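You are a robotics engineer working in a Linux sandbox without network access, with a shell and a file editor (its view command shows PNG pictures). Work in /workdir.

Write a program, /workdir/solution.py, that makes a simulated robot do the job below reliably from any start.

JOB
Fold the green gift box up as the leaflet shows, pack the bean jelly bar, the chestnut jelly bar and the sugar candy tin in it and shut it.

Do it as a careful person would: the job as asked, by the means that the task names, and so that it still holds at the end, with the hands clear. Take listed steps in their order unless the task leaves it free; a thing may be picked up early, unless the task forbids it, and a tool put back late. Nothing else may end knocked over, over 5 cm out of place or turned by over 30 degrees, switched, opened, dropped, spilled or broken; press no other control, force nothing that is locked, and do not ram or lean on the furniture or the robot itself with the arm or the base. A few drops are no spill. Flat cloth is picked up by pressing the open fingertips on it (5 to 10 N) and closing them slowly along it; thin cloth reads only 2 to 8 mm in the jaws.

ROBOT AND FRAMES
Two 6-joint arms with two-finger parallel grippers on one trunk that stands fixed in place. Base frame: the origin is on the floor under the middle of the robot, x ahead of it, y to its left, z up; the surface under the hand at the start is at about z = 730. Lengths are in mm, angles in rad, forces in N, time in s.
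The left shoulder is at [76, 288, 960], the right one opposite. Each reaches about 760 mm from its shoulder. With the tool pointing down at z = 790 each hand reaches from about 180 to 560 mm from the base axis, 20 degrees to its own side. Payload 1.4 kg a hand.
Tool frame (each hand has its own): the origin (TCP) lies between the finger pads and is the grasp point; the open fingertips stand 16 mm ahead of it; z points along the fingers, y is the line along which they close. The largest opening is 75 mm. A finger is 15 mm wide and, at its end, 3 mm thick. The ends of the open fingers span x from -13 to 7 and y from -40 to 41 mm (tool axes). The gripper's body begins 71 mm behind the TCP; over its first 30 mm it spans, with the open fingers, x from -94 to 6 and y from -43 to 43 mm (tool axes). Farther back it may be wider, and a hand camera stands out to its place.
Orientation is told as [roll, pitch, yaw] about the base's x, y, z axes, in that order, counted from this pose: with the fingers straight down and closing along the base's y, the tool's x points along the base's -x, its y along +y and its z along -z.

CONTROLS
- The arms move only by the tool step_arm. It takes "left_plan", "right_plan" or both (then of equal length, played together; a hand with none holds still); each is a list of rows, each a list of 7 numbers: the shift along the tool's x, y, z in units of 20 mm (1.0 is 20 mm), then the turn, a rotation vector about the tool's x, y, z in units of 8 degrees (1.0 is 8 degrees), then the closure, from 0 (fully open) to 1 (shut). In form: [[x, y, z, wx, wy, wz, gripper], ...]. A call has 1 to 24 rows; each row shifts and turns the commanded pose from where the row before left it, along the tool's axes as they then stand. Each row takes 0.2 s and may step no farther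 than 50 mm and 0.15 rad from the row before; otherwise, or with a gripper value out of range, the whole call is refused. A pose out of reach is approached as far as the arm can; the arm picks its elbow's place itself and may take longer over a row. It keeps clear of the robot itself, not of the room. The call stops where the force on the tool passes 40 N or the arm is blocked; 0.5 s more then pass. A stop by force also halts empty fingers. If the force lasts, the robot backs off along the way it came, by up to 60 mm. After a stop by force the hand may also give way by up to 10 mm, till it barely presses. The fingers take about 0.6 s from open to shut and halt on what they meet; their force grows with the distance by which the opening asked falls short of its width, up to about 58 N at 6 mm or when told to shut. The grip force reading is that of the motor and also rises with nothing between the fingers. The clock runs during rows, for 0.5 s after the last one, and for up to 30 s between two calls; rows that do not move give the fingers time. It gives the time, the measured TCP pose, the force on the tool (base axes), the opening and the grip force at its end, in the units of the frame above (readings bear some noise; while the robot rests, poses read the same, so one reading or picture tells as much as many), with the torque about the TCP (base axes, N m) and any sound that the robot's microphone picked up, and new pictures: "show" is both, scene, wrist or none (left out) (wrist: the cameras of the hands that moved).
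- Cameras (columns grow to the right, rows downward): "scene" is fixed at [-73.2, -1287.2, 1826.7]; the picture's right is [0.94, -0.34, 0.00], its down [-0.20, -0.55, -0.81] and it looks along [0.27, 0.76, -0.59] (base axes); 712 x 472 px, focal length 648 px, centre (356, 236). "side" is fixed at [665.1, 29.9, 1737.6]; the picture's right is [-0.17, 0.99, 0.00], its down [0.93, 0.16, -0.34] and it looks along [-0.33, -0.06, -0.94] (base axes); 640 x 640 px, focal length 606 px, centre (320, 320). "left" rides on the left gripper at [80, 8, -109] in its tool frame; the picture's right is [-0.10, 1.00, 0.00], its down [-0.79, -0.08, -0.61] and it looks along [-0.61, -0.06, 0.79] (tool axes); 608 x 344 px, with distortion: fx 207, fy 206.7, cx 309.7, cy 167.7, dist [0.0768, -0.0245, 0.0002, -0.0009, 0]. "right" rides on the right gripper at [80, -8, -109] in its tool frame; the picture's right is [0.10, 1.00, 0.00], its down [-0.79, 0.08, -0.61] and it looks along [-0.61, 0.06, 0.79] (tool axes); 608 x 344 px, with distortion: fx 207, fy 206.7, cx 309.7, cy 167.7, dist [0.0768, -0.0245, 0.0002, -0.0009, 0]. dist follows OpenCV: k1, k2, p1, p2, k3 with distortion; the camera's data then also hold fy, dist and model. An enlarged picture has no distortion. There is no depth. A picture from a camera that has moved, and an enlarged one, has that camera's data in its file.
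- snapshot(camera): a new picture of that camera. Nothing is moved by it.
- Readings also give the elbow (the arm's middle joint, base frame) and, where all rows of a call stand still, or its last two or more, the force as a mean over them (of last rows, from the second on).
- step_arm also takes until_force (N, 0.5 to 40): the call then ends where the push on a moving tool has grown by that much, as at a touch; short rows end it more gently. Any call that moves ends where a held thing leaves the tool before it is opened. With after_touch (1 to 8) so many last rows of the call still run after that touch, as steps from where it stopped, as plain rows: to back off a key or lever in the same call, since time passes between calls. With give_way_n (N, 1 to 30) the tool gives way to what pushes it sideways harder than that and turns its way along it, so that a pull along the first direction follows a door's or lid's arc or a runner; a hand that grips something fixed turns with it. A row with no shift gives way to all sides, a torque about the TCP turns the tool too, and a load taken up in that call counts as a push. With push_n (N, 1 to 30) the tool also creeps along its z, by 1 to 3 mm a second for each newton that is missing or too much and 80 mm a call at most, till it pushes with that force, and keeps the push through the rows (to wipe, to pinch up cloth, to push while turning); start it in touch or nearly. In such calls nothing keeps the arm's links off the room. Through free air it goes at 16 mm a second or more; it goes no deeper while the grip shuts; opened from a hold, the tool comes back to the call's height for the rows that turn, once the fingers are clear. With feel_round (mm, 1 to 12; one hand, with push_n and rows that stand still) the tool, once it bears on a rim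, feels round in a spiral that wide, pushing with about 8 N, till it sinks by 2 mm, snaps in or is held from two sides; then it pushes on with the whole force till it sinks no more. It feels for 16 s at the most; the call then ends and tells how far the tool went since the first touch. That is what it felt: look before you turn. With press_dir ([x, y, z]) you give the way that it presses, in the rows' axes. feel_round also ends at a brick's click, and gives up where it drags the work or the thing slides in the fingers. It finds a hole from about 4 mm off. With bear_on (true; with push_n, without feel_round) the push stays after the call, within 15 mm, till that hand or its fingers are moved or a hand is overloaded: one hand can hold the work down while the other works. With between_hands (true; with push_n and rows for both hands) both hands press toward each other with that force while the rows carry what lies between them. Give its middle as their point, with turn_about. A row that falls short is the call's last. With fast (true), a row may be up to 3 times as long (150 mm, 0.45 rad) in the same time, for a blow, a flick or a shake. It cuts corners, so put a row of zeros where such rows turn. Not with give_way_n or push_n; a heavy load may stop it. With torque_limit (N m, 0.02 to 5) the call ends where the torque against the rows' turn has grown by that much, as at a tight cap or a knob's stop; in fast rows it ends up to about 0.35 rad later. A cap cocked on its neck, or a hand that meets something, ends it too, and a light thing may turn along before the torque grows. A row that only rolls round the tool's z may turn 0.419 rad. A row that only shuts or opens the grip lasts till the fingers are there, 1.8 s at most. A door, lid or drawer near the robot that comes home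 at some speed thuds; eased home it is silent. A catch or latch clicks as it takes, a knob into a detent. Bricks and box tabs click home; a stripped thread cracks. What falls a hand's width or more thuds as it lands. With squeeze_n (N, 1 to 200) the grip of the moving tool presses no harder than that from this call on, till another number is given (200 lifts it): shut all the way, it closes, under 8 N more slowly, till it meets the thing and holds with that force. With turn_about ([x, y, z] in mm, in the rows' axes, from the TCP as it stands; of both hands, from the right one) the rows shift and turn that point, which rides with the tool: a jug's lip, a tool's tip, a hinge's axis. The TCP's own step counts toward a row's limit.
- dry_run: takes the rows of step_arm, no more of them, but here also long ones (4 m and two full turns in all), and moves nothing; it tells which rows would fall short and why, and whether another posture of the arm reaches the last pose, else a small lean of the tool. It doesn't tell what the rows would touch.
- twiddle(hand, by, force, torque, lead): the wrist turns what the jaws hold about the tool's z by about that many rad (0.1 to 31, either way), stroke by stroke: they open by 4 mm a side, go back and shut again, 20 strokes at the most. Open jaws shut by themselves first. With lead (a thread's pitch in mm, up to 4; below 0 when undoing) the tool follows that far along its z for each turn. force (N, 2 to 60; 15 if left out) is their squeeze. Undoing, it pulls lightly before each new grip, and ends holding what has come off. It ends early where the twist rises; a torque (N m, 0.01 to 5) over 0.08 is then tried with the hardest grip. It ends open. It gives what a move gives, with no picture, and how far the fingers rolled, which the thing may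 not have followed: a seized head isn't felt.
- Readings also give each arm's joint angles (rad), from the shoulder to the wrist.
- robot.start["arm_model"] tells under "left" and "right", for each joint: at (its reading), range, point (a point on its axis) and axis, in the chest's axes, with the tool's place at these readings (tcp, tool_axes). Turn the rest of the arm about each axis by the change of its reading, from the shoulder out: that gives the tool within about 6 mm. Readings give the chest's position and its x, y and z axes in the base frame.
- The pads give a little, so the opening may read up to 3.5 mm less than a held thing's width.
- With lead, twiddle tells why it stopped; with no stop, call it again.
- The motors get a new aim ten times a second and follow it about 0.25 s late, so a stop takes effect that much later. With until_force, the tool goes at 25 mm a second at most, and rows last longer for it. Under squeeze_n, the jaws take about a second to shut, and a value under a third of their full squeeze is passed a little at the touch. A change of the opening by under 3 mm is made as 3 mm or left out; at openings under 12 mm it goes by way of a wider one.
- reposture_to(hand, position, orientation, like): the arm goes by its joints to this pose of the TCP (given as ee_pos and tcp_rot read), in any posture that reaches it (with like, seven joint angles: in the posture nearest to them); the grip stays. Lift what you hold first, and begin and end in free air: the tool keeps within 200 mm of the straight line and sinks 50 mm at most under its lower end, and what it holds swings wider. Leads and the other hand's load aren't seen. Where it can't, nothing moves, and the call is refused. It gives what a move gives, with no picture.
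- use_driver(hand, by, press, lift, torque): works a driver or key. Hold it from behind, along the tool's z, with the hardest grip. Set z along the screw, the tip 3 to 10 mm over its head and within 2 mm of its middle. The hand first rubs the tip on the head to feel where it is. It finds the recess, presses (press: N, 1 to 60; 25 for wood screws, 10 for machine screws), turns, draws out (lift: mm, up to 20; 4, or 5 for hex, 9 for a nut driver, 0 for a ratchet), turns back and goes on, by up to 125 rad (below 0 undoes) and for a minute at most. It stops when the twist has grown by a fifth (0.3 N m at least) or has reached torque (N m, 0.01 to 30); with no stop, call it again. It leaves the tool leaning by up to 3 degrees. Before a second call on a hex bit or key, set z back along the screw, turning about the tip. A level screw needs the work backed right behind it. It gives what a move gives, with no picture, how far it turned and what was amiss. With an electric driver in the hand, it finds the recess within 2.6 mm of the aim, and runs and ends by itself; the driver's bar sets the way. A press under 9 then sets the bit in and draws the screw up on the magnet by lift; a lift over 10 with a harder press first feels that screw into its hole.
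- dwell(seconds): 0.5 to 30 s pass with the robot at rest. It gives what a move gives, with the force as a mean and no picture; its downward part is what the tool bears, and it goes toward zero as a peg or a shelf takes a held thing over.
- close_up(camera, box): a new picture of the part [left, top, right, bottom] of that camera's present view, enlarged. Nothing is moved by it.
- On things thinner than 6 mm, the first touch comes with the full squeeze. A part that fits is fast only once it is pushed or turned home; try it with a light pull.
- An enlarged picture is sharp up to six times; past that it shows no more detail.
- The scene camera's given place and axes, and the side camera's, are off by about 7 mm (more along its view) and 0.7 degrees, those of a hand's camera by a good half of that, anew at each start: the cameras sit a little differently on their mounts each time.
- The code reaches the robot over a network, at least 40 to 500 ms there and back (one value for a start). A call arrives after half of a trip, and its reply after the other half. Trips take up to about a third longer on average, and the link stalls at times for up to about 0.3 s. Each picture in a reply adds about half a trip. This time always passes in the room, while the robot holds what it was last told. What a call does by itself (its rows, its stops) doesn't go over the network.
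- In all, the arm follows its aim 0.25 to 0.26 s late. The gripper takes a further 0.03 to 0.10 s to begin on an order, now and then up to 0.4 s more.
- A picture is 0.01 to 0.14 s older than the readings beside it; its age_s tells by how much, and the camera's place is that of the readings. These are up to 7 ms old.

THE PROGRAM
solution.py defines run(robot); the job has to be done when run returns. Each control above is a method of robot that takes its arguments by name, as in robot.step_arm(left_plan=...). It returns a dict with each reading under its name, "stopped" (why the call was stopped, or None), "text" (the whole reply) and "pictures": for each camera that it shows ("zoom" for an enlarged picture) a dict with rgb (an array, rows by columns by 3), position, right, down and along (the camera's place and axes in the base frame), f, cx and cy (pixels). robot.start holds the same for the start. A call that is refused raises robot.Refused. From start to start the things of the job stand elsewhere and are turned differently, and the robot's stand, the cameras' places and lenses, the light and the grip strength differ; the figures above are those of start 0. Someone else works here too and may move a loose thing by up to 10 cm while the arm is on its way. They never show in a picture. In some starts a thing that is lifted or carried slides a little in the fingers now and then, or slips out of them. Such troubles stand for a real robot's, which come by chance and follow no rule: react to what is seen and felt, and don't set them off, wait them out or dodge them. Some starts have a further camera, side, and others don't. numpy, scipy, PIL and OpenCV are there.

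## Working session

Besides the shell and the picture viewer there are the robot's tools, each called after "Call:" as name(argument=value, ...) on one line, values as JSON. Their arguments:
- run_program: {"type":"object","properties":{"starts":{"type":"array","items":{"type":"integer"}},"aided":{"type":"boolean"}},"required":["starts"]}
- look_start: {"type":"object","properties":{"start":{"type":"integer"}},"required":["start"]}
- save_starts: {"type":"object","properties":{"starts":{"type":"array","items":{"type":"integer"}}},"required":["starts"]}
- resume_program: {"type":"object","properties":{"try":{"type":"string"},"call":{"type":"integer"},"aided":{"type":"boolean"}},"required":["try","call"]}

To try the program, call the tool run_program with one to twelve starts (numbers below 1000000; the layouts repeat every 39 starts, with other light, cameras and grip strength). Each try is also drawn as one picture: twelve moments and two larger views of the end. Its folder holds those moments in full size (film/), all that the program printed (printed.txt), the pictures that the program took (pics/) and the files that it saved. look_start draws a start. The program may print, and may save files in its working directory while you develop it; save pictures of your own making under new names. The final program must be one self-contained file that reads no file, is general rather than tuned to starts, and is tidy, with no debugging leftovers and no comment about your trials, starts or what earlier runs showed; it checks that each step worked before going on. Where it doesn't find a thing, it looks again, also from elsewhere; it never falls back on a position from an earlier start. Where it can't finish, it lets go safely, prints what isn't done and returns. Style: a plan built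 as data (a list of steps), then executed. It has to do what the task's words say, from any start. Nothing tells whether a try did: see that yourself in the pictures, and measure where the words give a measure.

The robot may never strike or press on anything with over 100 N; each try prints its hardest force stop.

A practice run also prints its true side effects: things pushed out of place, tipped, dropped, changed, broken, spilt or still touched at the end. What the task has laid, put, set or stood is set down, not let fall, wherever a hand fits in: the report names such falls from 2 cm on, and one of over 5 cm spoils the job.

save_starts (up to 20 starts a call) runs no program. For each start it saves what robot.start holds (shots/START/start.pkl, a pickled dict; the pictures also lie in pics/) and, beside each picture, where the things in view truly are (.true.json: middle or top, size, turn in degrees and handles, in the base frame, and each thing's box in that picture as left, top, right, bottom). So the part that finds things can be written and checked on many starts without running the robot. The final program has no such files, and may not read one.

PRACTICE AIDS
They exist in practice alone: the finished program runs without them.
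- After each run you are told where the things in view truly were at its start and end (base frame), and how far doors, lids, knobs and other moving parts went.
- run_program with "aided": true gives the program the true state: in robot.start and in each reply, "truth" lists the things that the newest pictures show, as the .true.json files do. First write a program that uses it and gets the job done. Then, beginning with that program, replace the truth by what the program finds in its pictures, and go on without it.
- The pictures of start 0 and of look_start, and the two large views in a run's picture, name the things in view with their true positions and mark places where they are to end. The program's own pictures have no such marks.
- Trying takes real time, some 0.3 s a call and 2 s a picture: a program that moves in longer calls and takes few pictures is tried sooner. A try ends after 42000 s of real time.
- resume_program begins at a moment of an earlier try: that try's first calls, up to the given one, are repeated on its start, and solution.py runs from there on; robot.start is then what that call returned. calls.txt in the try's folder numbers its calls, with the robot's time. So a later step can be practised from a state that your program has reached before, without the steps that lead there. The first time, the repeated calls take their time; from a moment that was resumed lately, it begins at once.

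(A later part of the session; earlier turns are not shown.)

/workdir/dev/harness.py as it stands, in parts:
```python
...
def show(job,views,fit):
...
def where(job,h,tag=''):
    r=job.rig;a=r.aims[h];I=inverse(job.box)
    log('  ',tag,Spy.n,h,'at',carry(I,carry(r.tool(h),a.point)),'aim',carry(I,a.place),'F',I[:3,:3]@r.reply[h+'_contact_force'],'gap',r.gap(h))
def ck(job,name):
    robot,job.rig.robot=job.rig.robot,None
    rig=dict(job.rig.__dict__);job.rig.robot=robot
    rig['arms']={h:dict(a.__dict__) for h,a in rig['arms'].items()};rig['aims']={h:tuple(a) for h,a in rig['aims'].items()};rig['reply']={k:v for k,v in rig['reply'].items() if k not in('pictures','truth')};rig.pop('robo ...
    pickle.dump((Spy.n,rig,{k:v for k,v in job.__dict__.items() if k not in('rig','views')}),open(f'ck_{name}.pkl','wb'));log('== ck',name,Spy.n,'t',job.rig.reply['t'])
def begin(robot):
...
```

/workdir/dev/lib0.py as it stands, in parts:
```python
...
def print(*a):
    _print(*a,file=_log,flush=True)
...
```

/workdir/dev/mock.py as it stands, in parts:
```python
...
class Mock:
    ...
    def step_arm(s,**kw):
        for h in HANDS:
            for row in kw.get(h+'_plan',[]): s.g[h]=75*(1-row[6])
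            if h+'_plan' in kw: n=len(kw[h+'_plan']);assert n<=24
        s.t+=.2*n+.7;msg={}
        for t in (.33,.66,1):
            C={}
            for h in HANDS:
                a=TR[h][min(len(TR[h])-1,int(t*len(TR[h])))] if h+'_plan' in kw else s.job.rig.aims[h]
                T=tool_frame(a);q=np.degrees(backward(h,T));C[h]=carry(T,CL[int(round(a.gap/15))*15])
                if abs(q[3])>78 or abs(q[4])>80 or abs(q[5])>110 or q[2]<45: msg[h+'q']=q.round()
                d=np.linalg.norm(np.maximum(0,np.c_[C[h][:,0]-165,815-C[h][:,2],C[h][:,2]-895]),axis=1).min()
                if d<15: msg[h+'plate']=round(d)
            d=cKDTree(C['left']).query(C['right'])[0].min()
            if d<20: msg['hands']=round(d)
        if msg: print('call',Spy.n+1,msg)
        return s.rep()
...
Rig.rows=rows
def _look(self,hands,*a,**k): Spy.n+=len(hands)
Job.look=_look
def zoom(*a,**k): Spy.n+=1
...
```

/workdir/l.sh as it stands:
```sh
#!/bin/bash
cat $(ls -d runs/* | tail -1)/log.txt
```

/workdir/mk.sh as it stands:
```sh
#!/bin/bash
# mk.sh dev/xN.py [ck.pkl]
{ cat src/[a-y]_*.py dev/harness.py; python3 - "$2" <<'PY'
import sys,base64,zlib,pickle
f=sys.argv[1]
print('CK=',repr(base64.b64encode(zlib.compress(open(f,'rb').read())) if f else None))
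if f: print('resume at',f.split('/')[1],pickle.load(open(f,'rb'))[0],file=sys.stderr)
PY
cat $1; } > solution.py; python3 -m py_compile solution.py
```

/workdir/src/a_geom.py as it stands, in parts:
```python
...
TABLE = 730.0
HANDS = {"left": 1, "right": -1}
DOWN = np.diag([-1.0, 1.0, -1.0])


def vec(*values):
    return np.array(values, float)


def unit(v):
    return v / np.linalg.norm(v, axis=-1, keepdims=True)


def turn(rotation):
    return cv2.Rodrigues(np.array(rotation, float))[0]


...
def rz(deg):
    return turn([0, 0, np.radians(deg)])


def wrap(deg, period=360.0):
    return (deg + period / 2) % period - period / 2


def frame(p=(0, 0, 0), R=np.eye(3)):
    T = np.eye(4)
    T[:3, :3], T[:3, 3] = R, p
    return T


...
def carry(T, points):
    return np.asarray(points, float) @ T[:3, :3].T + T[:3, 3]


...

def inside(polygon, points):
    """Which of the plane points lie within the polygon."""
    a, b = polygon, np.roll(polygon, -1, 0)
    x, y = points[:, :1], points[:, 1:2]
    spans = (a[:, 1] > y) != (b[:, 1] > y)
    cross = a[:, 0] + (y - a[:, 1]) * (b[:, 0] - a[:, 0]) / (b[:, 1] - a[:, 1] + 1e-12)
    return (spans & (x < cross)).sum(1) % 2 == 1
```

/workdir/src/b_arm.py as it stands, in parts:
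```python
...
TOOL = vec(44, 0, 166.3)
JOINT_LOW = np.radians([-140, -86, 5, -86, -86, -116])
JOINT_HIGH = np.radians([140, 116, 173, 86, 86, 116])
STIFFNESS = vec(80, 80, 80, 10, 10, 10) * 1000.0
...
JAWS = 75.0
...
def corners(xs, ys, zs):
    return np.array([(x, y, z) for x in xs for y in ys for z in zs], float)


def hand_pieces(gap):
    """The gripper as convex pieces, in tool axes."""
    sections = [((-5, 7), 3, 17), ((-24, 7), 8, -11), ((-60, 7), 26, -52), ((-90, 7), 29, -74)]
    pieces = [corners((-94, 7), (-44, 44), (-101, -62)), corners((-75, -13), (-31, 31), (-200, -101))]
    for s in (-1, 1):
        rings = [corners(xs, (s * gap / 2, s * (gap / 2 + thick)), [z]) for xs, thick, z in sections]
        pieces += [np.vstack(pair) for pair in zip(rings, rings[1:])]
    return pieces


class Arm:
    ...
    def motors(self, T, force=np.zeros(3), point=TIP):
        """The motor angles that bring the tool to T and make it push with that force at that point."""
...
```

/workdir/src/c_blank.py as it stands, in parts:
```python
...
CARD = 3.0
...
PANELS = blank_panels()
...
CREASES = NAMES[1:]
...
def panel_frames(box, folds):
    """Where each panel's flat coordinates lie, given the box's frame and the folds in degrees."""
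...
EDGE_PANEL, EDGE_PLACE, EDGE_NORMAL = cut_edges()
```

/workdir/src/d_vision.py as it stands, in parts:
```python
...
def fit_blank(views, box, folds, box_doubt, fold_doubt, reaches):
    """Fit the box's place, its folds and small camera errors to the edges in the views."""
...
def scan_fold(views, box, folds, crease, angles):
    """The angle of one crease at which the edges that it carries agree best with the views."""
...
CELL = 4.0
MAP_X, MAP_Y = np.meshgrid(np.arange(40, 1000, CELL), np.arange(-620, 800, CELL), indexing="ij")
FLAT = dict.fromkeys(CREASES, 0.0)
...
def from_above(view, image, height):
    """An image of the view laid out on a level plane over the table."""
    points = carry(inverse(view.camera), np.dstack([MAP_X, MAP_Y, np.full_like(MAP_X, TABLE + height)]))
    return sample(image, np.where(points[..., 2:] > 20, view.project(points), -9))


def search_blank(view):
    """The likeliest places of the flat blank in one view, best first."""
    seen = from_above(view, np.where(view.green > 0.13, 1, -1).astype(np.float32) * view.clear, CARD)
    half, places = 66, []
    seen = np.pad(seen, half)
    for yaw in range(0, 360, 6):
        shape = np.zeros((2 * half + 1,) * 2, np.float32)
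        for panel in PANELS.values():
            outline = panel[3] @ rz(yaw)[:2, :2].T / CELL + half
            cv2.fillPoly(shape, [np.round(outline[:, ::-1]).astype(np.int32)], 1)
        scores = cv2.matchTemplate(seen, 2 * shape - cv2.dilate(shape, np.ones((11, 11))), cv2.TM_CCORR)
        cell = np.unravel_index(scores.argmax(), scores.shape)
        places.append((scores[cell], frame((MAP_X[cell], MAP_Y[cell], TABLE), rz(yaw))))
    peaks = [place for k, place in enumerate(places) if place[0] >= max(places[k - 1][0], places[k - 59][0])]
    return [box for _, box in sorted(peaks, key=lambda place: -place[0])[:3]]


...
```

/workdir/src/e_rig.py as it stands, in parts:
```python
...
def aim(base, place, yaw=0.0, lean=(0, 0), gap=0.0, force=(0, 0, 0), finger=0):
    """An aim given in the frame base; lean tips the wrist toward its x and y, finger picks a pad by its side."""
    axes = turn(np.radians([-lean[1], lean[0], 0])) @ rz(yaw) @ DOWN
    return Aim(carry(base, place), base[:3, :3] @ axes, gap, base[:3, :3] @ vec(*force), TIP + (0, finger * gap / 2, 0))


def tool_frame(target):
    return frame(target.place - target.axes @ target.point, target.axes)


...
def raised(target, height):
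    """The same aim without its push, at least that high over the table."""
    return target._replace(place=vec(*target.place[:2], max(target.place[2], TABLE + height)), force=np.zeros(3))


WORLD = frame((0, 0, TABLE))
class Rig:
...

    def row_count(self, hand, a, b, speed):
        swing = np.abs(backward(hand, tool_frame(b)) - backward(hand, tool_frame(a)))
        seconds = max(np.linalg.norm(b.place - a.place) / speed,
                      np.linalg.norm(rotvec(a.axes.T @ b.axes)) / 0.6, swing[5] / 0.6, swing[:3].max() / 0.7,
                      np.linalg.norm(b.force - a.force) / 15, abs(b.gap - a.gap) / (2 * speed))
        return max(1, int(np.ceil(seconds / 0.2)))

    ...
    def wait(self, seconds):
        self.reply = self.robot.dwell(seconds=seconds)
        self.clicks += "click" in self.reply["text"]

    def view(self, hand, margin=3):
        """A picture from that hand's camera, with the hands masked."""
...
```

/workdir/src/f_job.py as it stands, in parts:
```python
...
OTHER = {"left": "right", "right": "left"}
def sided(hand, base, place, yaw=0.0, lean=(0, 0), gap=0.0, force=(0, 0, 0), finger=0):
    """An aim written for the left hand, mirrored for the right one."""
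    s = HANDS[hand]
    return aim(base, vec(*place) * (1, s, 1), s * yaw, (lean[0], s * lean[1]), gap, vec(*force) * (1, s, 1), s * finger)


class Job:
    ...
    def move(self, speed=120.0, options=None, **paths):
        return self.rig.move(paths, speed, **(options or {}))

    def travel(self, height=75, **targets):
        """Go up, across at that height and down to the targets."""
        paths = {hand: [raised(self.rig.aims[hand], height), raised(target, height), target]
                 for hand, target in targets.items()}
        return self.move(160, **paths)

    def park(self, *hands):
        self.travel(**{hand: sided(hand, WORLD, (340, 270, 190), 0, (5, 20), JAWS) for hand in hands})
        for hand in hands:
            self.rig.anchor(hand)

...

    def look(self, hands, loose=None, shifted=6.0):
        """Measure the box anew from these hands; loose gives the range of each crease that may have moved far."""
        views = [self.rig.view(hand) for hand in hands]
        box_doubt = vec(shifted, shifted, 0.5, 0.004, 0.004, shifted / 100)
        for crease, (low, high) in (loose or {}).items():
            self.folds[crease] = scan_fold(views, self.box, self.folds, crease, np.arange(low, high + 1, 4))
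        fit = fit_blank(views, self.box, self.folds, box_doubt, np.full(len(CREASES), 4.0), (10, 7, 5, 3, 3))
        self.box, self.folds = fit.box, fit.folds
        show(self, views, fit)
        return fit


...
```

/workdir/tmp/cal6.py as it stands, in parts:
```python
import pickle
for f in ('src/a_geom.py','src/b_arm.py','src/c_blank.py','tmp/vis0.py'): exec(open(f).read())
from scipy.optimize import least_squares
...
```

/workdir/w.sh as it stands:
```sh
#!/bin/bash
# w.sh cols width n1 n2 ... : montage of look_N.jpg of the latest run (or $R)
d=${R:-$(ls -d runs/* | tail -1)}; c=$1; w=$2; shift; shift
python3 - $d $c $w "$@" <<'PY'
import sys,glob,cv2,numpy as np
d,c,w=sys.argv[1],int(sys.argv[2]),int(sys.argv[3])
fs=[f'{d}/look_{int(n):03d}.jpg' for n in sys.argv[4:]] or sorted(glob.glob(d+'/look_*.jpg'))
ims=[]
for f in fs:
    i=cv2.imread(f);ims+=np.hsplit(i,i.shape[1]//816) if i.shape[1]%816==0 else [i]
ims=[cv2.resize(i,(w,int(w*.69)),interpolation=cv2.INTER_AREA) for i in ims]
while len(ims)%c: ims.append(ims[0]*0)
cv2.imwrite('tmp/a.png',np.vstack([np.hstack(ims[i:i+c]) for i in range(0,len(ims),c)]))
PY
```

View /workdir/tmp/a.png

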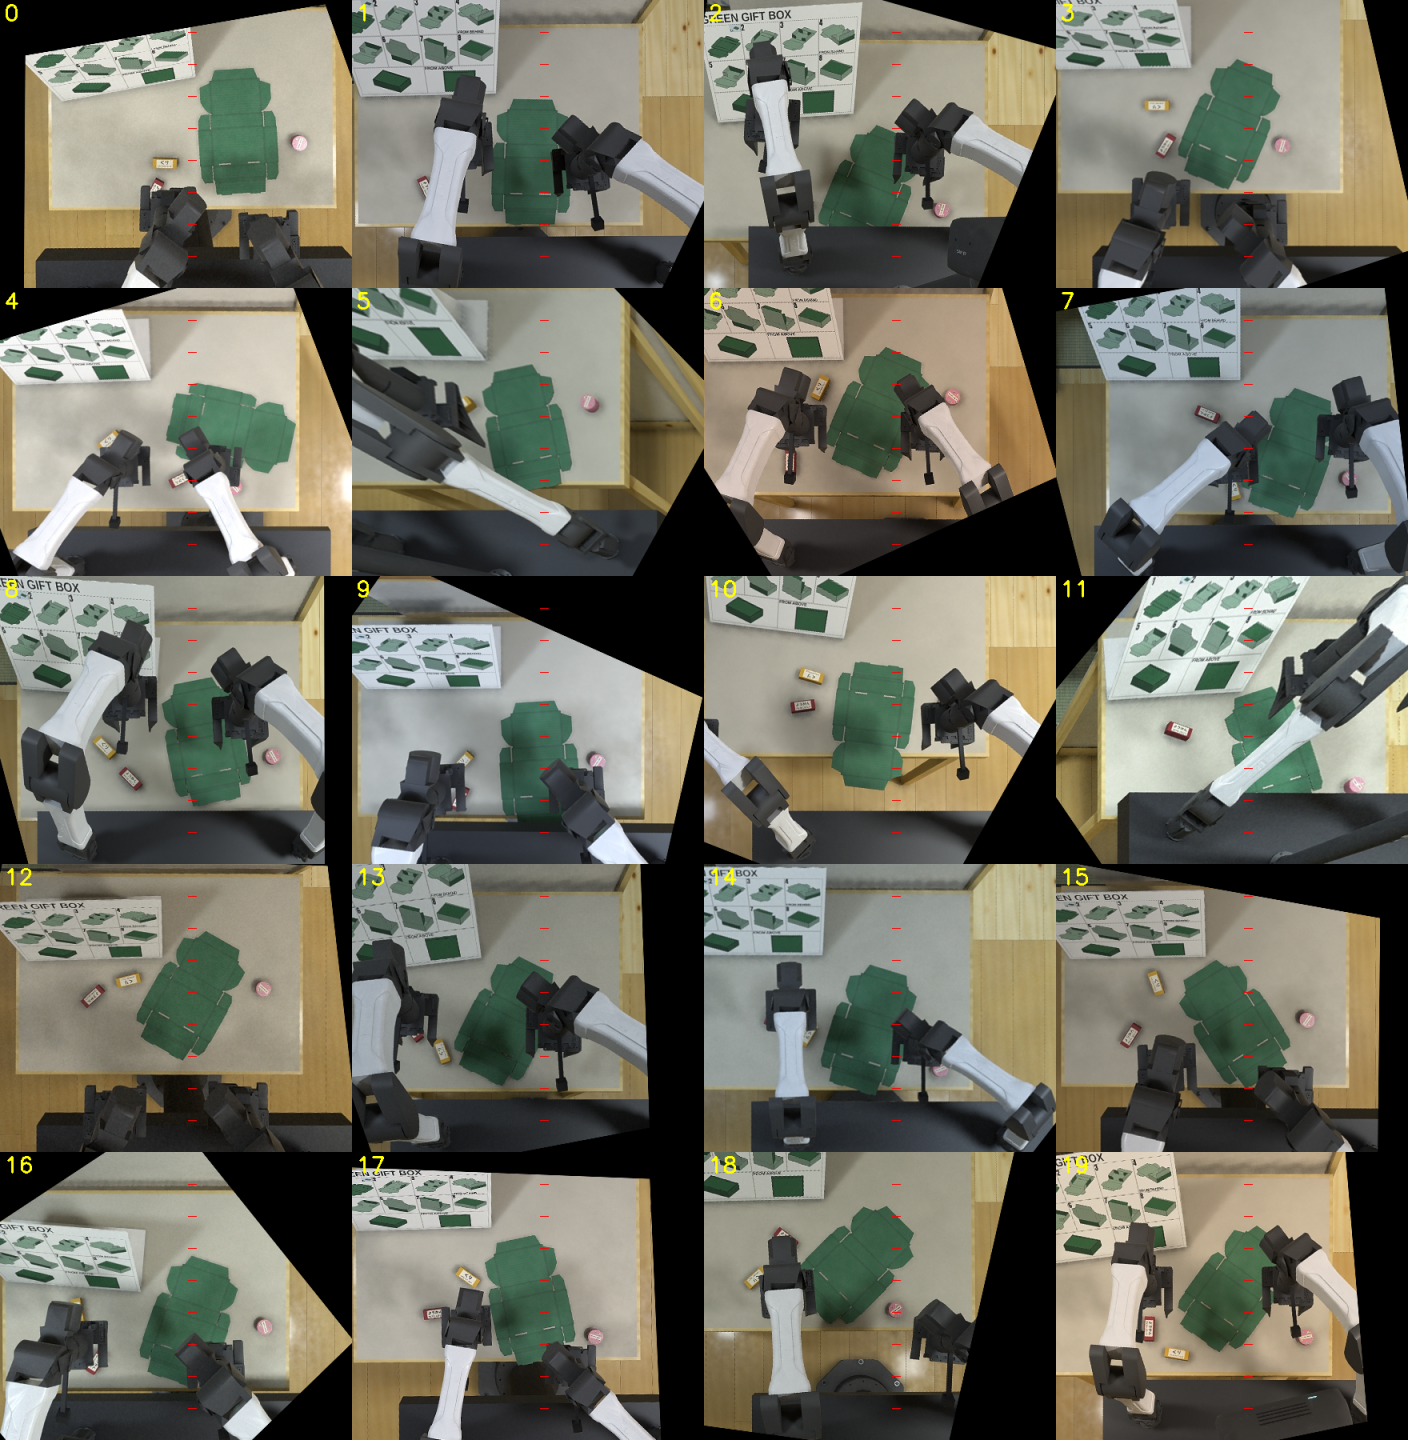

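```bash
cd /workdir && python3 - <<'E'
s=open('src/f_job.py').read()
i=s.index('    def look(self')
s=s[:i]+'''    @property
    def bench(self):
        """The working frame: under the middle of the floor panel, x toward the left side, y toward the front wall."""
        return level(self.box) @ frame(R=rz(90))

    def at(self, *place_and_posture, **more):
        return aim(self.bench, *place_and_posture, **more)

    def look(self, hands, loose=None):
        """Measure the box anew from these hands; loose gives the range of each crease that may have moved far."""
        views = [self.rig.view(hand) for hand in hands]
        fit = track_blank(views, self.box, self.folds, loose or {})
        show(self, views, fit)
        if trusted(fit):
            self.box, self.folds = fit.box, fit.folds
        return trusted(fit)

    def slide(self, goal):
        """With a fingertip of each hand on the flat blank, slide and turn it to the goal."""
        poses = between(level(self.box), goal)
        spots = slide_spots(poses)
        paths = {}
        for hand, spot in zip(HANDS, spots):
            places = np.array([carry(pose, spot) for pose in poses]) - (0, 0, TABLE)
            drags = 2.2 * unit(np.gradient(places, axis=0) + 1e-6)
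            paths[hand] = [aim(WORLD, place, 0, (-5, 18 * HANDS[hand]), 0, drag + (0, 0, -5))
                           for place, drag in zip(places, drags)]
        self.travel(**{hand: raised(path[0], 12) for hand, path in paths.items()})
        self.move(40, **{hand: [path[0]._replace(force=vec(0, 0, -5))] for hand, path in paths.items()})
        self.move(60, **paths)
        self.move(40, **{hand: [path[-1]._replace(force=vec(0, 0, -5)), raised(path[-1], 12)] for hand, path in paths.items()})
        self.box = goal

    def pin(self, hand, place, lean, yaw=0.0, push=18):
        """Hold the blank down with that hand's fingertips."""
        touch = self.at((*place, CARD), yaw, lean)
        self.travel(**{hand: raised(touch, 12)})
        self.move(50, **{hand: [touch, touch._replace(force=vec(0, 0, -push))]})

    def push(self, hand, path, speed):
        """Take the working hand along its path while the pinning hand bears against it."""
        pin = self.rig.aims[OTHER[hand]]
        counter = [pin._replace(force=vec(*-0.7 * target.force[:2], pin.force[2])) for target in path]
        return self.move(speed, **{hand: path, OTHER[hand]: counter})

    def swing(self, hand, hinge, outward, yaw, tilt=(0, 0)):
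        """A function that gives the aim of a finger pad against a flap, by the flap's angle and the radius."""
        outward = vec(*outward, 0)
        finger = np.sign(rz(yaw)[:, 1] @ outward)

        def arc(angle, radius, gap, inward=0.0, onward=0.0, lean=9):
            cos, sin = np.cos(np.radians(angle)), np.sin(np.radians(angle))
            out, on = cos * outward + sin * UP, cos * UP - sin * outward
            place = vec(*hinge) + radius * out - CARD / 2 * on
            return self.at(place, yaw, lean * outward[:2] + tilt, gap, onward * on - inward * out, finger)
        return arc

    def lift_edge(self, hand, arc, length, bite=7.0, heave=1.5):
        """Press a finger pad against a lying flap's edge and roll the flap up by friction."""
        self.travel(**{hand: raised(arc(0, length + 8, 70), 10)})
        self.push(hand, [arc(0, length + 6, 70, 0, -4), arc(0, length, 70, bite + 2, -4), arc(0, length, 70, bite, -3)], 60)
        where(self, hand, 'edge')
        rise = np.degrees(1 / length)
        self.push(hand, [arc(rise, length, 70, bite), arc(7 * rise, length, 70, bite, heave),
                         arc(13 * rise, length, 70, bite - 1, heave)], 8)
        where(self, hand, 'lifted')


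'''
open('src/f_job.py','w').write(s)

s=open('src/a_geom.py').read()
s=s.replace('DOWN = np.diag([-1.0, 1.0, -1.0])\n','DOWN = np.diag([-1.0, 1.0, -1.0])\nUP = np.array([0.0, 0.0, 1.0])\n')
s=s.replace('def inside(','''def yaw_of(T):
    return np.degrees(np.arctan2(T[1, 0], T[0, 0]))


def on_table(x, y, yaw=0.0):
    return frame((x, y, TABLE), rz(yaw))


def level(T):
    return on_table(*T[:2, 3], yaw_of(T))


def inside(''')
open('src/a_geom.py','w').write(s)

s=open('src/c_blank.py').read()
s=s.rstrip('\n')+'''
MIDDLE = vec(46, 0, 0)


def between(start, goal):
    """Poses of the flat blank as its middle goes straight from one pose to the other and it turns evenly."""
    a, b, twist = carry(start, MIDDLE), carry(goal, MIDDLE), wrap(yaw_of(goal) - yaw_of(start))
    count = 2 + int(max(abs(twist) / 8, np.linalg.norm(b - a) / 25))
    return [frame(a + (b - a) * t, rz(yaw_of(start) + twist * t)) @ frame(-MIDDLE) for t in np.linspace(0, 1, count)]


def slide_spots(poses):
    """A spot on the blank for each hand that stays within its reach, and apart from the other, in all poses."""
    spots = corners(np.arange(-130, 231, 20), np.arange(-100, 101, 20), [CARD])
    spots = spots[np.any([inside(panel[3], spots[:, :2]) for panel in PANELS.values()], 0)
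                  & (np.linalg.norm(spots[:, None, :2] - EDGE_PLACE, axis=2).min(1) > 14)]
    places = np.array([carry(pose, spots)[:, :2] for pose in poses])
    ease = [np.minimum(500 - np.linalg.norm(places - (30, 245 * s), axis=2), places[..., 0] - 280).min(0)
            for s in HANDS.values()]
    apart = (places[:, :, None, 1] - places[:, None, :, 1]).min(0) - 70
    span = np.linalg.norm(spots[:, None] - spots, axis=2)
    score = np.minimum(np.minimum(ease[0][:, None], ease[1]), np.minimum(apart, 30)) + np.minimum(span, 230) / 4
    return spots[list(np.unravel_index(score.argmax(), score.shape))]


'''
open('src/c_blank.py','w').write(s)

s=open('src/d_vision.py').read()
s=s.replace('''def search_blank(view):
    """The likeliest places of the flat blank in one view, best first."""
    seen = from_above(view, np.where(view.green > 0.13, 1, -1).astype(np.float32) * view.clear, CARD)
    half, places = 66, []
''','''def search_blank(view, folds=FLAT):
    """The likeliest places of the blank, folded like that, in one view, best first."""
    seen = from_above(view, np.where(view.green > 0.13, 1, -1).astype(np.float32) * view.clear, CARD)
    if seen.max() <= 0:
        return []
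    sight = vec(np.median(MAP_X[seen > 0]), np.median(MAP_Y[seen > 0]), TABLE) - view.camera[:3, 3]
    outlines = [carry(T, np.pad(PANELS[name][3], ((0, 0), (0, 1)))) for name, T in panel_frames(frame(), folds).items()]
    half, places = 66, []
''').replace('''        for panel in PANELS.values():
            outline = panel[3] @ rz(yaw)[:2, :2].T / CELL + half
''','''        for points in outlines:
            outline = ((points @ rz(yaw).T)[:, :2] - points[:, 2:] * sight[:2] / sight[2]) / CELL + half
''')
s=s.rstrip('\n')+'''


def trusted(fit):
    return fit.hits.sum() > max(40, 1.8 * fit.misses.sum())


def track_blank(views, box, folds, loose):
    """Fit the blank where it was, else near there, else wherever the first view shows its shape."""
    def attempt(box, wide):
        bent = dict(folds)
        if wide:
            box = fit_blank(views, box, bent, vec(30, 30, 0.1, 1e-3, 1e-3, 0.3), np.ones(len(CREASES)), (30, 24, 18, 12, 8, 5)).box
        for crease, (low, high) in loose.items():
            bent[crease] = scan_fold(views, box, bent, crease, np.arange(low, high + 1, 4))
        return fit_blank(views, box, bent, vec(6, 6, 0.5, 0.004, 0.004, 0.06), np.full(len(CREASES), 4.0), (10, 7, 5, 3, 3))

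    fits = [attempt(level(box), False)]
    if fits[0].hits.sum() < 4 * fits[0].misses.sum():
        fits.append(attempt(level(box), True))
    if not any(map(trusted, fits)):
        fits += [attempt(guess, True) for guess in search_blank(views[0], folds)]
    return max(fits, key=lambda fit: fit.hits.sum() - fit.misses.sum())


'''
open('src/d_vision.py','w').write(s)
E
cat > dev/x4.py <<'E'
def run(robot):
    job=begin(robot);rig=job.rig
    job.park(*HANDS)
    goal=on_table(370,80,-90)
    for it in range(4):
        poses=between(level(job.box),goal)
        if np.linalg.norm((job.box-goal)[:2,3])<12 and abs(wrap(yaw_of(job.box)+90))<5: break
        job.slide(poses[len(poses)//2] if abs(wrap(yaw_of(job.box)+90))>80 else goal)
        job.travel(**{h:sided(h,WORLD,(400,120,150),0,(10,15),JAWS) for h in HANDS})
        job.look(HANDS)
    ck(job,'placed')
    for name,d in (('left side',1),('right side',-1)):
        arc=job.swing('left',(81.5*d,30,1.5),(d,0),-90)
        job.travel(left=raised(arc(0,49,70),60))
        job.pin('right',(-25,-35),(0,-42));where(job,'right','pin')
        job.look(['left'])
        job.lift_edge('left',arc,41.2)
        job.look(['left'],{name:(0,40)})
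        job.push('left',[arc(40,41.2,65,4,2),arc(70,41.2,50,1,2)],25);where(job,'left','70')
        job.push('left',[arc(80,30,40,0,2),arc(105,30,30,0,3),arc(135,30,25,0,4)],40);where(job,'left','over')
        job.look(['left'],{name:(100,150)});rig.wait(8);where(job,'left','over')
        job.push('left',[arc(110,30,25,0,1),arc(70,30,40)],40)
        job.move(left=[raised(rig.aims['left'],75)])
        job.look(['left'],{name:(0,100)})
        job.move(50,right=[rig.aims['right']._replace(force=vec(0,0,0)),raised(rig.aims['right'],20)])
    zoom(job)
    ck(job,'sides')
E
./mk.sh dev/x4.py runs/021_start17/ck_ready.pkl && python3 dev/mock.py
```

```text
call 54 {'leftq': array([-28.,  61.,  45.,  81.,  -7., -43.])}
call 55 {'hands': 3}
call 58 {'leftq': array([-28.,  62.,  46.,  80.,  -4., -62.]), 'hands': 7}
call 59 {'hands': 6}
call 60 {'hands': 2}
call 62 {'hands': 14}
call 63 {'hands': 5}
call 66 {'hands': 9}
call 71 {'hands': 11}
call 74 {'hands': 16}
call 75 {'hands': 6}
call 76 {'hands': 14}
call 78 {'hands': 19}
call 79 {'hands': 4}
call 82 {'hands': 14}
mock ok t=182resume at 021_start17 38
```

```bash
cd /workdir && cat > dev/clear.py <<'E'
import glob
for f in sorted(glob.glob('/workdir/src/[a-y]_*.py')): exec(open(f).read())
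from scipy.spatial import cKDTree
np.set_printoptions(precision=0,suppress=True,linewidth=200)
def cloud(gap):
    out=[]
    for p in hand_pieces(gap)+[corners((68,95),(-14,14),(-128,-98)),corners((-20,70),(-5,5),(-150,-125))]:
        t=np.linspace(0,1,8)[:,None,None,None];out.append((p[:,None]*t+p[None]*(1-t)).reshape(-1,3))
    return np.unique(np.round(np.vstack(out)/3)*3,axis=0)
CL={g:cloud(g) for g in range(0,76,15)}
def C(a): return carry(tool_frame(a),CL[int(round(a.gap/15))*15])
def dist(A,b): 
    t=cKDTree(C(b));return [int(t.query(C(a))[0].min()) for a in A]
job=Job.__new__(Job);job.box=on_table(370,80,-90)
E
cat > tmp/r2.py <<'E'
exec(open('dev/clear.py').read())
for d in (1,-1):
  for wy,tilt in ((30,0),(42,0),(42,4)):
    arc=job.swing('left',(81.5*d,wy,1.5),(d,0),-90,(0,tilt))
    A=[arc(0,41,70),arc(70,41,50),arc(105,30,30),arc(135,30,25)]
    for px in ((-50,-65) if d>0 else (-20,0)):
      print(d,wy,tilt,px,[dist(A,job.at((px,-30,3),yaw,(0,-l))) for l in (42,52) for yaw in (0,-20)])
E
python3 tmp/r2.py
```

```text
1 30 0 -50 [[2, 14, 5, 1], [23, 41, 31, 22], [12, 33, 23, 15], [36, 59, 47, 38]]
1 30 0 -65 [[7, 17, 7, 2], [28, 46, 35, 27], [18, 34, 25, 17], [41, 64, 53, 43]]
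1 42 0 -50 [[8, 23, 14, 8], [31, 49, 38, 31], [17, 40, 30, 23], [44, 66, 54, 45]]
1 42 0 -65 [[12, 25, 15, 9], [36, 55, 44, 35], [25, 41, 32, 24], [49, 71, 59, 50]]
1 42 4 -50 [[13, 31, 22, 16], [39, 58, 47, 38], [24, 48, 39, 31], [52, 74, 63, 53]]
1 42 4 -65 [[20, 33, 24, 18], [44, 63, 52, 43], [34, 50, 41, 33], [57, 79, 68, 58]]
-1 30 0 -20 [[11, 20, 7, 6], [9, 8, 11, 8], [20, 36, 25, 18], [29, 29, 28, 21]]
-1 30 0 0 [[30, 37, 24, 12], [10, 10, 10, 11], [35, 48, 34, 22], [28, 30, 28, 28]]
-1 42 0 -20 [[15, 27, 16, 11], [20, 20, 21, 14], [26, 43, 32, 25], [37, 40, 38, 28]]
-1 42 0 0 [[33, 41, 28, 16], [21, 21, 21, 21], [39, 53, 39, 28], [40, 41, 40, 38]]
-1 42 4 -20 [[22, 35, 24, 19], [29, 26, 26, 22], [35, 51, 41, 34], [44, 47, 45, 37]]
-1 42 4 0 [[37, 47, 34, 23], [28, 27, 26, 27], [46, 60, 47, 37], [47, 49, 46, 45]]
```

```bash
cd /workdir && python3 - <<'E'
s=open('src/b_arm.py').read()
s=s.rstrip('\n')+'''

    def room(self, T):
        """How many degrees the joints are from their limits at T, or how many mm the hand is from the chest."""
        q = self.motors(T)
        rim = carry(T, HAND_RIM)
        chest = np.maximum(rim[:, 0] - CHEST_FRONT, CHEST_BOTTOM - rim[:, 2])
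        return min(np.degrees(np.minimum(q - JOINT_LOW, JOINT_HIGH - q)).min(), chest.min())


'''
s=s.replace('JOINT_LOW = np.radians([-140, -86, 5, -86, -86, -116])','JOINT_LOW = np.radians([-140, -86, 25, -84, -84, -114])').replace('JOINT_HIGH = np.radians([140, 116, 173, 86, 86, 116])','JOINT_HIGH = np.radians([140, 116, 170, 84, 84, 114])\nCHEST_FRONT, CHEST_BOTTOM = 185.0, 810.0')
s=s.replace('def hand_pieces(gap):','HAND_RIM = np.vstack([corners((-94, 7), (-44, 44), (-101, -62)), corners((-75, -13), (-31, 31), (-200, -140)),\n                      corners((95,), (-20, 20), (-135, -95))])\n\n\ndef hand_pieces(gap):')
open('src/b_arm.py','w').write(s)
s=open('src/e_rig.py').read()
s=s.replace('''    def row_count(''','''    def eased(self, hand, target):
        """The target, leaned as little as it takes to bring it within the arm's reach."""
        leans = [(0, 0)] + [(size * x, size * y) for size in range(5, 41, 5) for x, y in ((-1, 0), (0, 1), (0, -1), (1, 0))]
        options = (target._replace(axes=turn(np.radians([-y, x, 0])) @ target.axes) for x, y in leans)
        return next((option for option in options if self.arms[hand].room(tool_frame(option)) > 2), target)

    def row_count(''')
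open('src/e_rig.py','w').write(s)
s=open('src/f_job.py').read()
s=s.replace('''        paths = {hand: [raised(self.rig.aims[hand], height), raised(target, height), target]
''','''        paths = {hand: [self.rig.eased(hand, raised(via, height)) for via in (self.rig.aims[hand], target)] + [target]
''')
open('src/f_job.py','w').write(s)
s=open('dev/mock.py').read()
i=s.index("                if abs(q[3])");j=s.index("            d=cKDTree")
s=s[:i]+"""                if s.job.rig.arms[h].room(T)<0: msg[h+'q']=(round(s.job.rig.arms[h].room(T)),q.round())
                if a.force.any():
                    qq=s.job.rig.arms[h].motors(T,a.force,a.point)
                    if np.degrees(np.minimum(qq-JOINT_LOW,JOINT_HIGH-qq)).min()<-3: msg[h+'fq']=np.degrees(qq).round()
                body=C[h][CL[int(round(a.gap/15))*15][:,2]<-30]
                if body[:,2].min()<742: msg[h+'table']=round(body[:,2].min()-730)
"""+s[j:]
s=s.replace("Spy.n+=len(hands)","Spy.n+=len(hands);return True")
open('dev/mock.py','w').write(s)
s=open('dev/x4.py').read()
s=s.replace("(81.5*d,30,1.5),(d,0),-90)","(81.5*d,40,1.5),(d,0),-90,(0,3))").replace("job.pin('right',(-25,-35),(0,-42))","job.pin('right',*(((-55,-30),(0,-46),-10) if d>0 else ((-18,-30),(0,-52),0)))").replace("raised(arc(0,49,70),60)","raised(arc(0,49,70),30)")
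open('dev/x4.py','w').write(s)
E
./mk.sh dev/x4.py runs/021_start17/ck_ready.pkl && python3 dev/mock.py
```

```text
call 70 {'hands': 20}
call 71 {'hands': 7}
mock ok t=183resume at 021_start17 38
```

```bash
cd /workdir && python3 - <<'E'
s=open('src/f_job.py').read()
if 'def unpin' not in s:
    s=s.replace('''    def push(self''','''    def unpin(self, hand):
        touch = self.rig.aims[hand]._replace(force=np.zeros(3))
        self.move(50, **{hand: [touch, raised(touch, 12)]})
        self.move(**{hand: [raised(touch, 60), raised(touch._replace(place=touch.place + (0, 60 * HANDS[hand], 0)), 75)]})

    def push(self''')
open('src/f_job.py','w').write(s)
s=open('dev/x4.py').read()
s=s.replace("job.move(50,right=[rig.aims['right']._replace(force=vec(0,0,0)),raised(rig.aims['right'],20)])","job.unpin('right')")
open('dev/x4.py','w').write(s)
E
./mk.sh dev/x4.py runs/021_start17/ck_ready.pkl && python3 dev/mock.py
```

```text
mock ok t=187resume at 021_start17 38
```

Call:
resume_program(try="021_start17", call=38, aided=true)

```text
start 17: the program ran to its end; ended at 227 s after 65 calls; force stops 0; side effects: none; picture: runs/022_start17/film.png
truly, at the start (base frame, mm): green gift box middle [393.0, 41.0, 731.0], turned -78.0 degrees; bean jelly bar middle [400.0, 340.0, 739.0], turned -83.0 degrees; green gift box inside top [394.0, 41.0, 733.0], turned -78.0 degrees; chestnut jelly bar middle [511.0, 240.0, 739.0], turned -125.0 degrees; sugar candy tin middle [324.0, -154.0, 739.0], turned -108.0 degrees; green gift box inner wall middle [268.0, 15.0, 731.0], turned to -0.0 degrees (shut 90.0, open 0.0); green gift box wall top middle [291.0, 20.0, 731.0], turned to -0.0 degrees (shut 90.0, open 0.0); green gift box front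 wall middle [315.0, 25.0, 731.0], turned to -0.0 degrees (shut 90.0, open 0.0); green gift box right front ear middle [333.0, -75.0, 731.0], turned to -0.0 degrees (shut 90.0, open 0.0); green gift box left side middle [372.0, 141.0, 731.0], turned to 0.0 degrees (shut 90.0, open 0.0); green gift box left back ear middle [450.0, 157.0, 731.0], turned to 0.0 degrees (shut 90.0, open 0.0); green gift box left front ear middle [293.0, 124.0, 731.0], turned to -0.0 degrees (shut 90.0, open 0.0); green gift box right side middle [413.0, -59.0, 731.0], turned to 0.0 degrees (shut 90.0, open 0.0); green gift box left lid wing middle [528.0, 162.0, 731.0], turned to 0.0 degrees (shut 90.0, open 0.0); green gift box back wall middle [471.0, 57.0, 731.0], turned to -0.0 degrees (shut 90.0, open 0.0); green gift box right back ear middle [491.0, -43.0, 731.0], turned to 0.0 degrees (shut 90.0, open 0.0)
truly, at the end (base frame, mm): green gift box middle [386.0, 78.0, 732.0], turned -175.0 degrees; bean jelly bar middle [400.0, 340.0, 739.0], turned -83.0 degrees; green gift box inside top [387.0, 77.0, 733.0], turned -175.0 degrees; chestnut jelly bar middle [511.0, 240.0, 739.0], turned -125.0 degrees; sugar candy tin middle [312.0, -158.0, 739.0], turned -107.0 degrees; green gift box back wall middle [393.0, -1.0, 732.0], turned to 0.0 degrees (shut 90.0, open 0.0); green gift box right front ear middle [280.0, 151.0, 739.0], turned to 0.0 degrees (shut 90.0, open 0.0); green gift box right side middle [286.0, 70.0, 739.0], turned to 21.5 degrees (shut 90.0, open 0.0); green gift box lid middle [399.0, -75.0, 732.0], turned to -0.0 degrees (shut 90.0, open 0.0); green gift box right back ear middle [293.0, -9.0, 739.0], turned to 0.0 degrees (shut 90.0, open 0.0); green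 gift box right lid wing middle [307.0, -85.0, 732.0], turned to 0.4 degrees (shut 90.0, open 0.0); green gift box front wall middle [380.0, 158.0, 732.0], turned to 0.1 degrees (shut 90.0, open 0.0); green gift box wall top middle [378.0, 182.0, 732.0], turned to -0.0 degrees (shut 90.0, open 0.0); green gift box inner wall middle [376.0, 205.0, 732.0], turned to -0.0 degrees (shut 90.0, open 0.0); green gift box left back ear middle [494.0, 8.0, 732.0], turned to 0.1 degrees (shut 90.0, open 0.0); green gift box lid flap middle [404.0, -145.0, 732.0], turned to 0.0 degrees (shut 90.0, open 0.0)
truly, parts that move: green gift box inner wall turns from 90 (shut) to 0 (open) degrees: -0 at the start, -0 to -0 on the way, -0 at the end; green gift box wall top turns from 90 (shut) to 0 (open) degrees: -0 at the start, -0 to 0.1 on the way, -0 at the end; green gift box front wall turns from 90 (shut) to 0 (open) degrees: -0 at the start, -0 to 0.1 on the way, 0.1 at the end; green gift box right front ear turns from 90 (shut) to 0 (open) degrees: -0 at the start, -0 to -0 on the way, 0 at the end; green gift box left side turns from 90 (shut) to 0 (open) degrees: 0 at the start, 0 to 0.1 on the way, 0.1 at the end; green gift box left back ear turns from 90 (shut) to 0 (open) degrees: 0 at the start, 0 to 0.1 on the way, 0.1 at the end; green gift box left front ear turns from 90 (shut) to 0 (open) degrees: -0 at the start, -0 to 0.9 on the way, 0.9 at the end; green gift box right side turns from 90 (shut) to 0 (open) degrees: 0 at the start, 0 to 21.5 on the way, 21.5 at the end
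```

```bash
cd /workdir && ./l.sh && ./w.sh 3 480
```

```text
  look 46 hit 489/16 box [364.6  45.4 730. ] [ -0.1   0.  -27.5] ([379.0, 46.0, 732.0], -27.0, 0) 
  look 53 hit 489/16 box [360.2  59.3 730. ] [ -0.    0.1 -67.4] ([375.0, 60.0, 732.0], -67.0, 0) 
  look 60 hit 490/7 box [374.  78. 730.] [ -0.    0.  -83.7] ([389.0, 79.0, 732.0], -84.0, 0) 
  look 67 hit 481/9 box [372.7  77.8 730. ] [ -0.    0.  -85.8] ([388.0, 79.0, 732.0], -86.0, 0) 
== ck placed 67 t 137.2
   pin 70 right at [ 31.3 -56.5   1.8] aim [ 30. -55.   3.] F [ 2.  -0.8 20.6] gap 0.0
  look 71 hit 179/12 box [374.4  77.6 729.9] [ -0.1  -0.1 -86. ] ([388.0, 79.0, 731.0], -86.0, 0) LS-3(0)
   edge 73 left at [-37.7 116.4  -2.3] aim [-40.  122.7   0.2] F [-1.3  3.5  0.8] gap 72.5
   lifted 74 left at [-49.4  76.5   8.2] aim [-40.  121.1  13.1] F [ 2.3  3.9 -1.7] gap 72.0
  look 75 hit 116/9 box [373.3  79.  730. ] [ -0.1  -0.  -84.7] ([387.0, 80.0, 731.0], -85.0, 0) 
   70 76 left at [-45.1  76.4  36.6] aim [-40.   97.   39.8] F [ 3.5  4.1 -1.4] gap 50.1
   over 77 left at [-46.9  34.5  15.8] aim [-40.   61.3  23.9] F [ 0.5  1.5 -0.5] gap 26.0
  look 78 hit 96/7 box [372.  78. 730.] [ -0.   -0.  -85.2] ([387.0, 80.0, 731.0], -85.0, 0) LS100(0)
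   over 79 left at [-48.1  35.4  15.9] aim [-41.4  62.4  23.8] F [ 0.6  1.7 -0.7] gap 26.0
  look 82 hit 133/11 box [372.9  79.7 730. ] [ -0.   0. -85.] ([387.0, 80.0, 731.0], -85.0, 0) LS3(0)
   pin 87 right at [ 31.7 -20.4   0.7] aim [ 30. -18.   3.] F [ 0.1  0.4 19.8] gap 0.0
  look 88 hit 163/9 box [371.6  77.4 730.1] [ -0.1  -0.1 -84.6] ([385.0, 79.0, 731.0], -85.0, 0) LS4(0)
   edge 90 left at [ -44.8 -118.2    3.1] aim [ -40.  -122.7   -0. ] F [-2.2 -6.6  3.9] gap 70.6
   lifted 91 left at [ -44.5 -117.4   10.8] aim [ -40.  -121.1   12.8] F [-0.9 -5.8 -3.4] gap 70.6
  look 92 hit 104/25 box [371.6  80.7 730.1] [  0.1  -0.  -84.8] ([386.0, 78.0, 731.0], -85.0, 0) LS7(0) RS30(11)
   70 93 left at [-34.8 -87.6  41.8] aim [-40.  -97.   39.7] F [ 0.2 -0.5 -0.5] gap 50.2
   over 94 left at [-34.  -45.7  25. ] aim [-40.  -61.3  23.7] F [ 1.4  1.6 -0.8] gap 25.7
  look 95 hit 87/15 box [372.6  79.3 729.9] [ -0.1  -0.  -85.6] ([386.0, 78.0, 731.0], -85.0, 0) LS4(0) RS104(22) RFE-3(0)
   over 96 left at [-35.1 -47.1  24.9] aim [-40.5 -62.9  23.8] F [ 0.5 -0.4  0.5] gap 25.7
  look 99 hit 146/9 box [372.9  76.7 730. ] [ -0.   -0.  -85.6] ([386.0, 78.0, 731.0], -85.0, 0) LS4(0) RS22(22)
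  zoom 103 ([386.0, 78.0, 732.0], -85.0, 0) RS22
== ck sides 103 t 226.3
```

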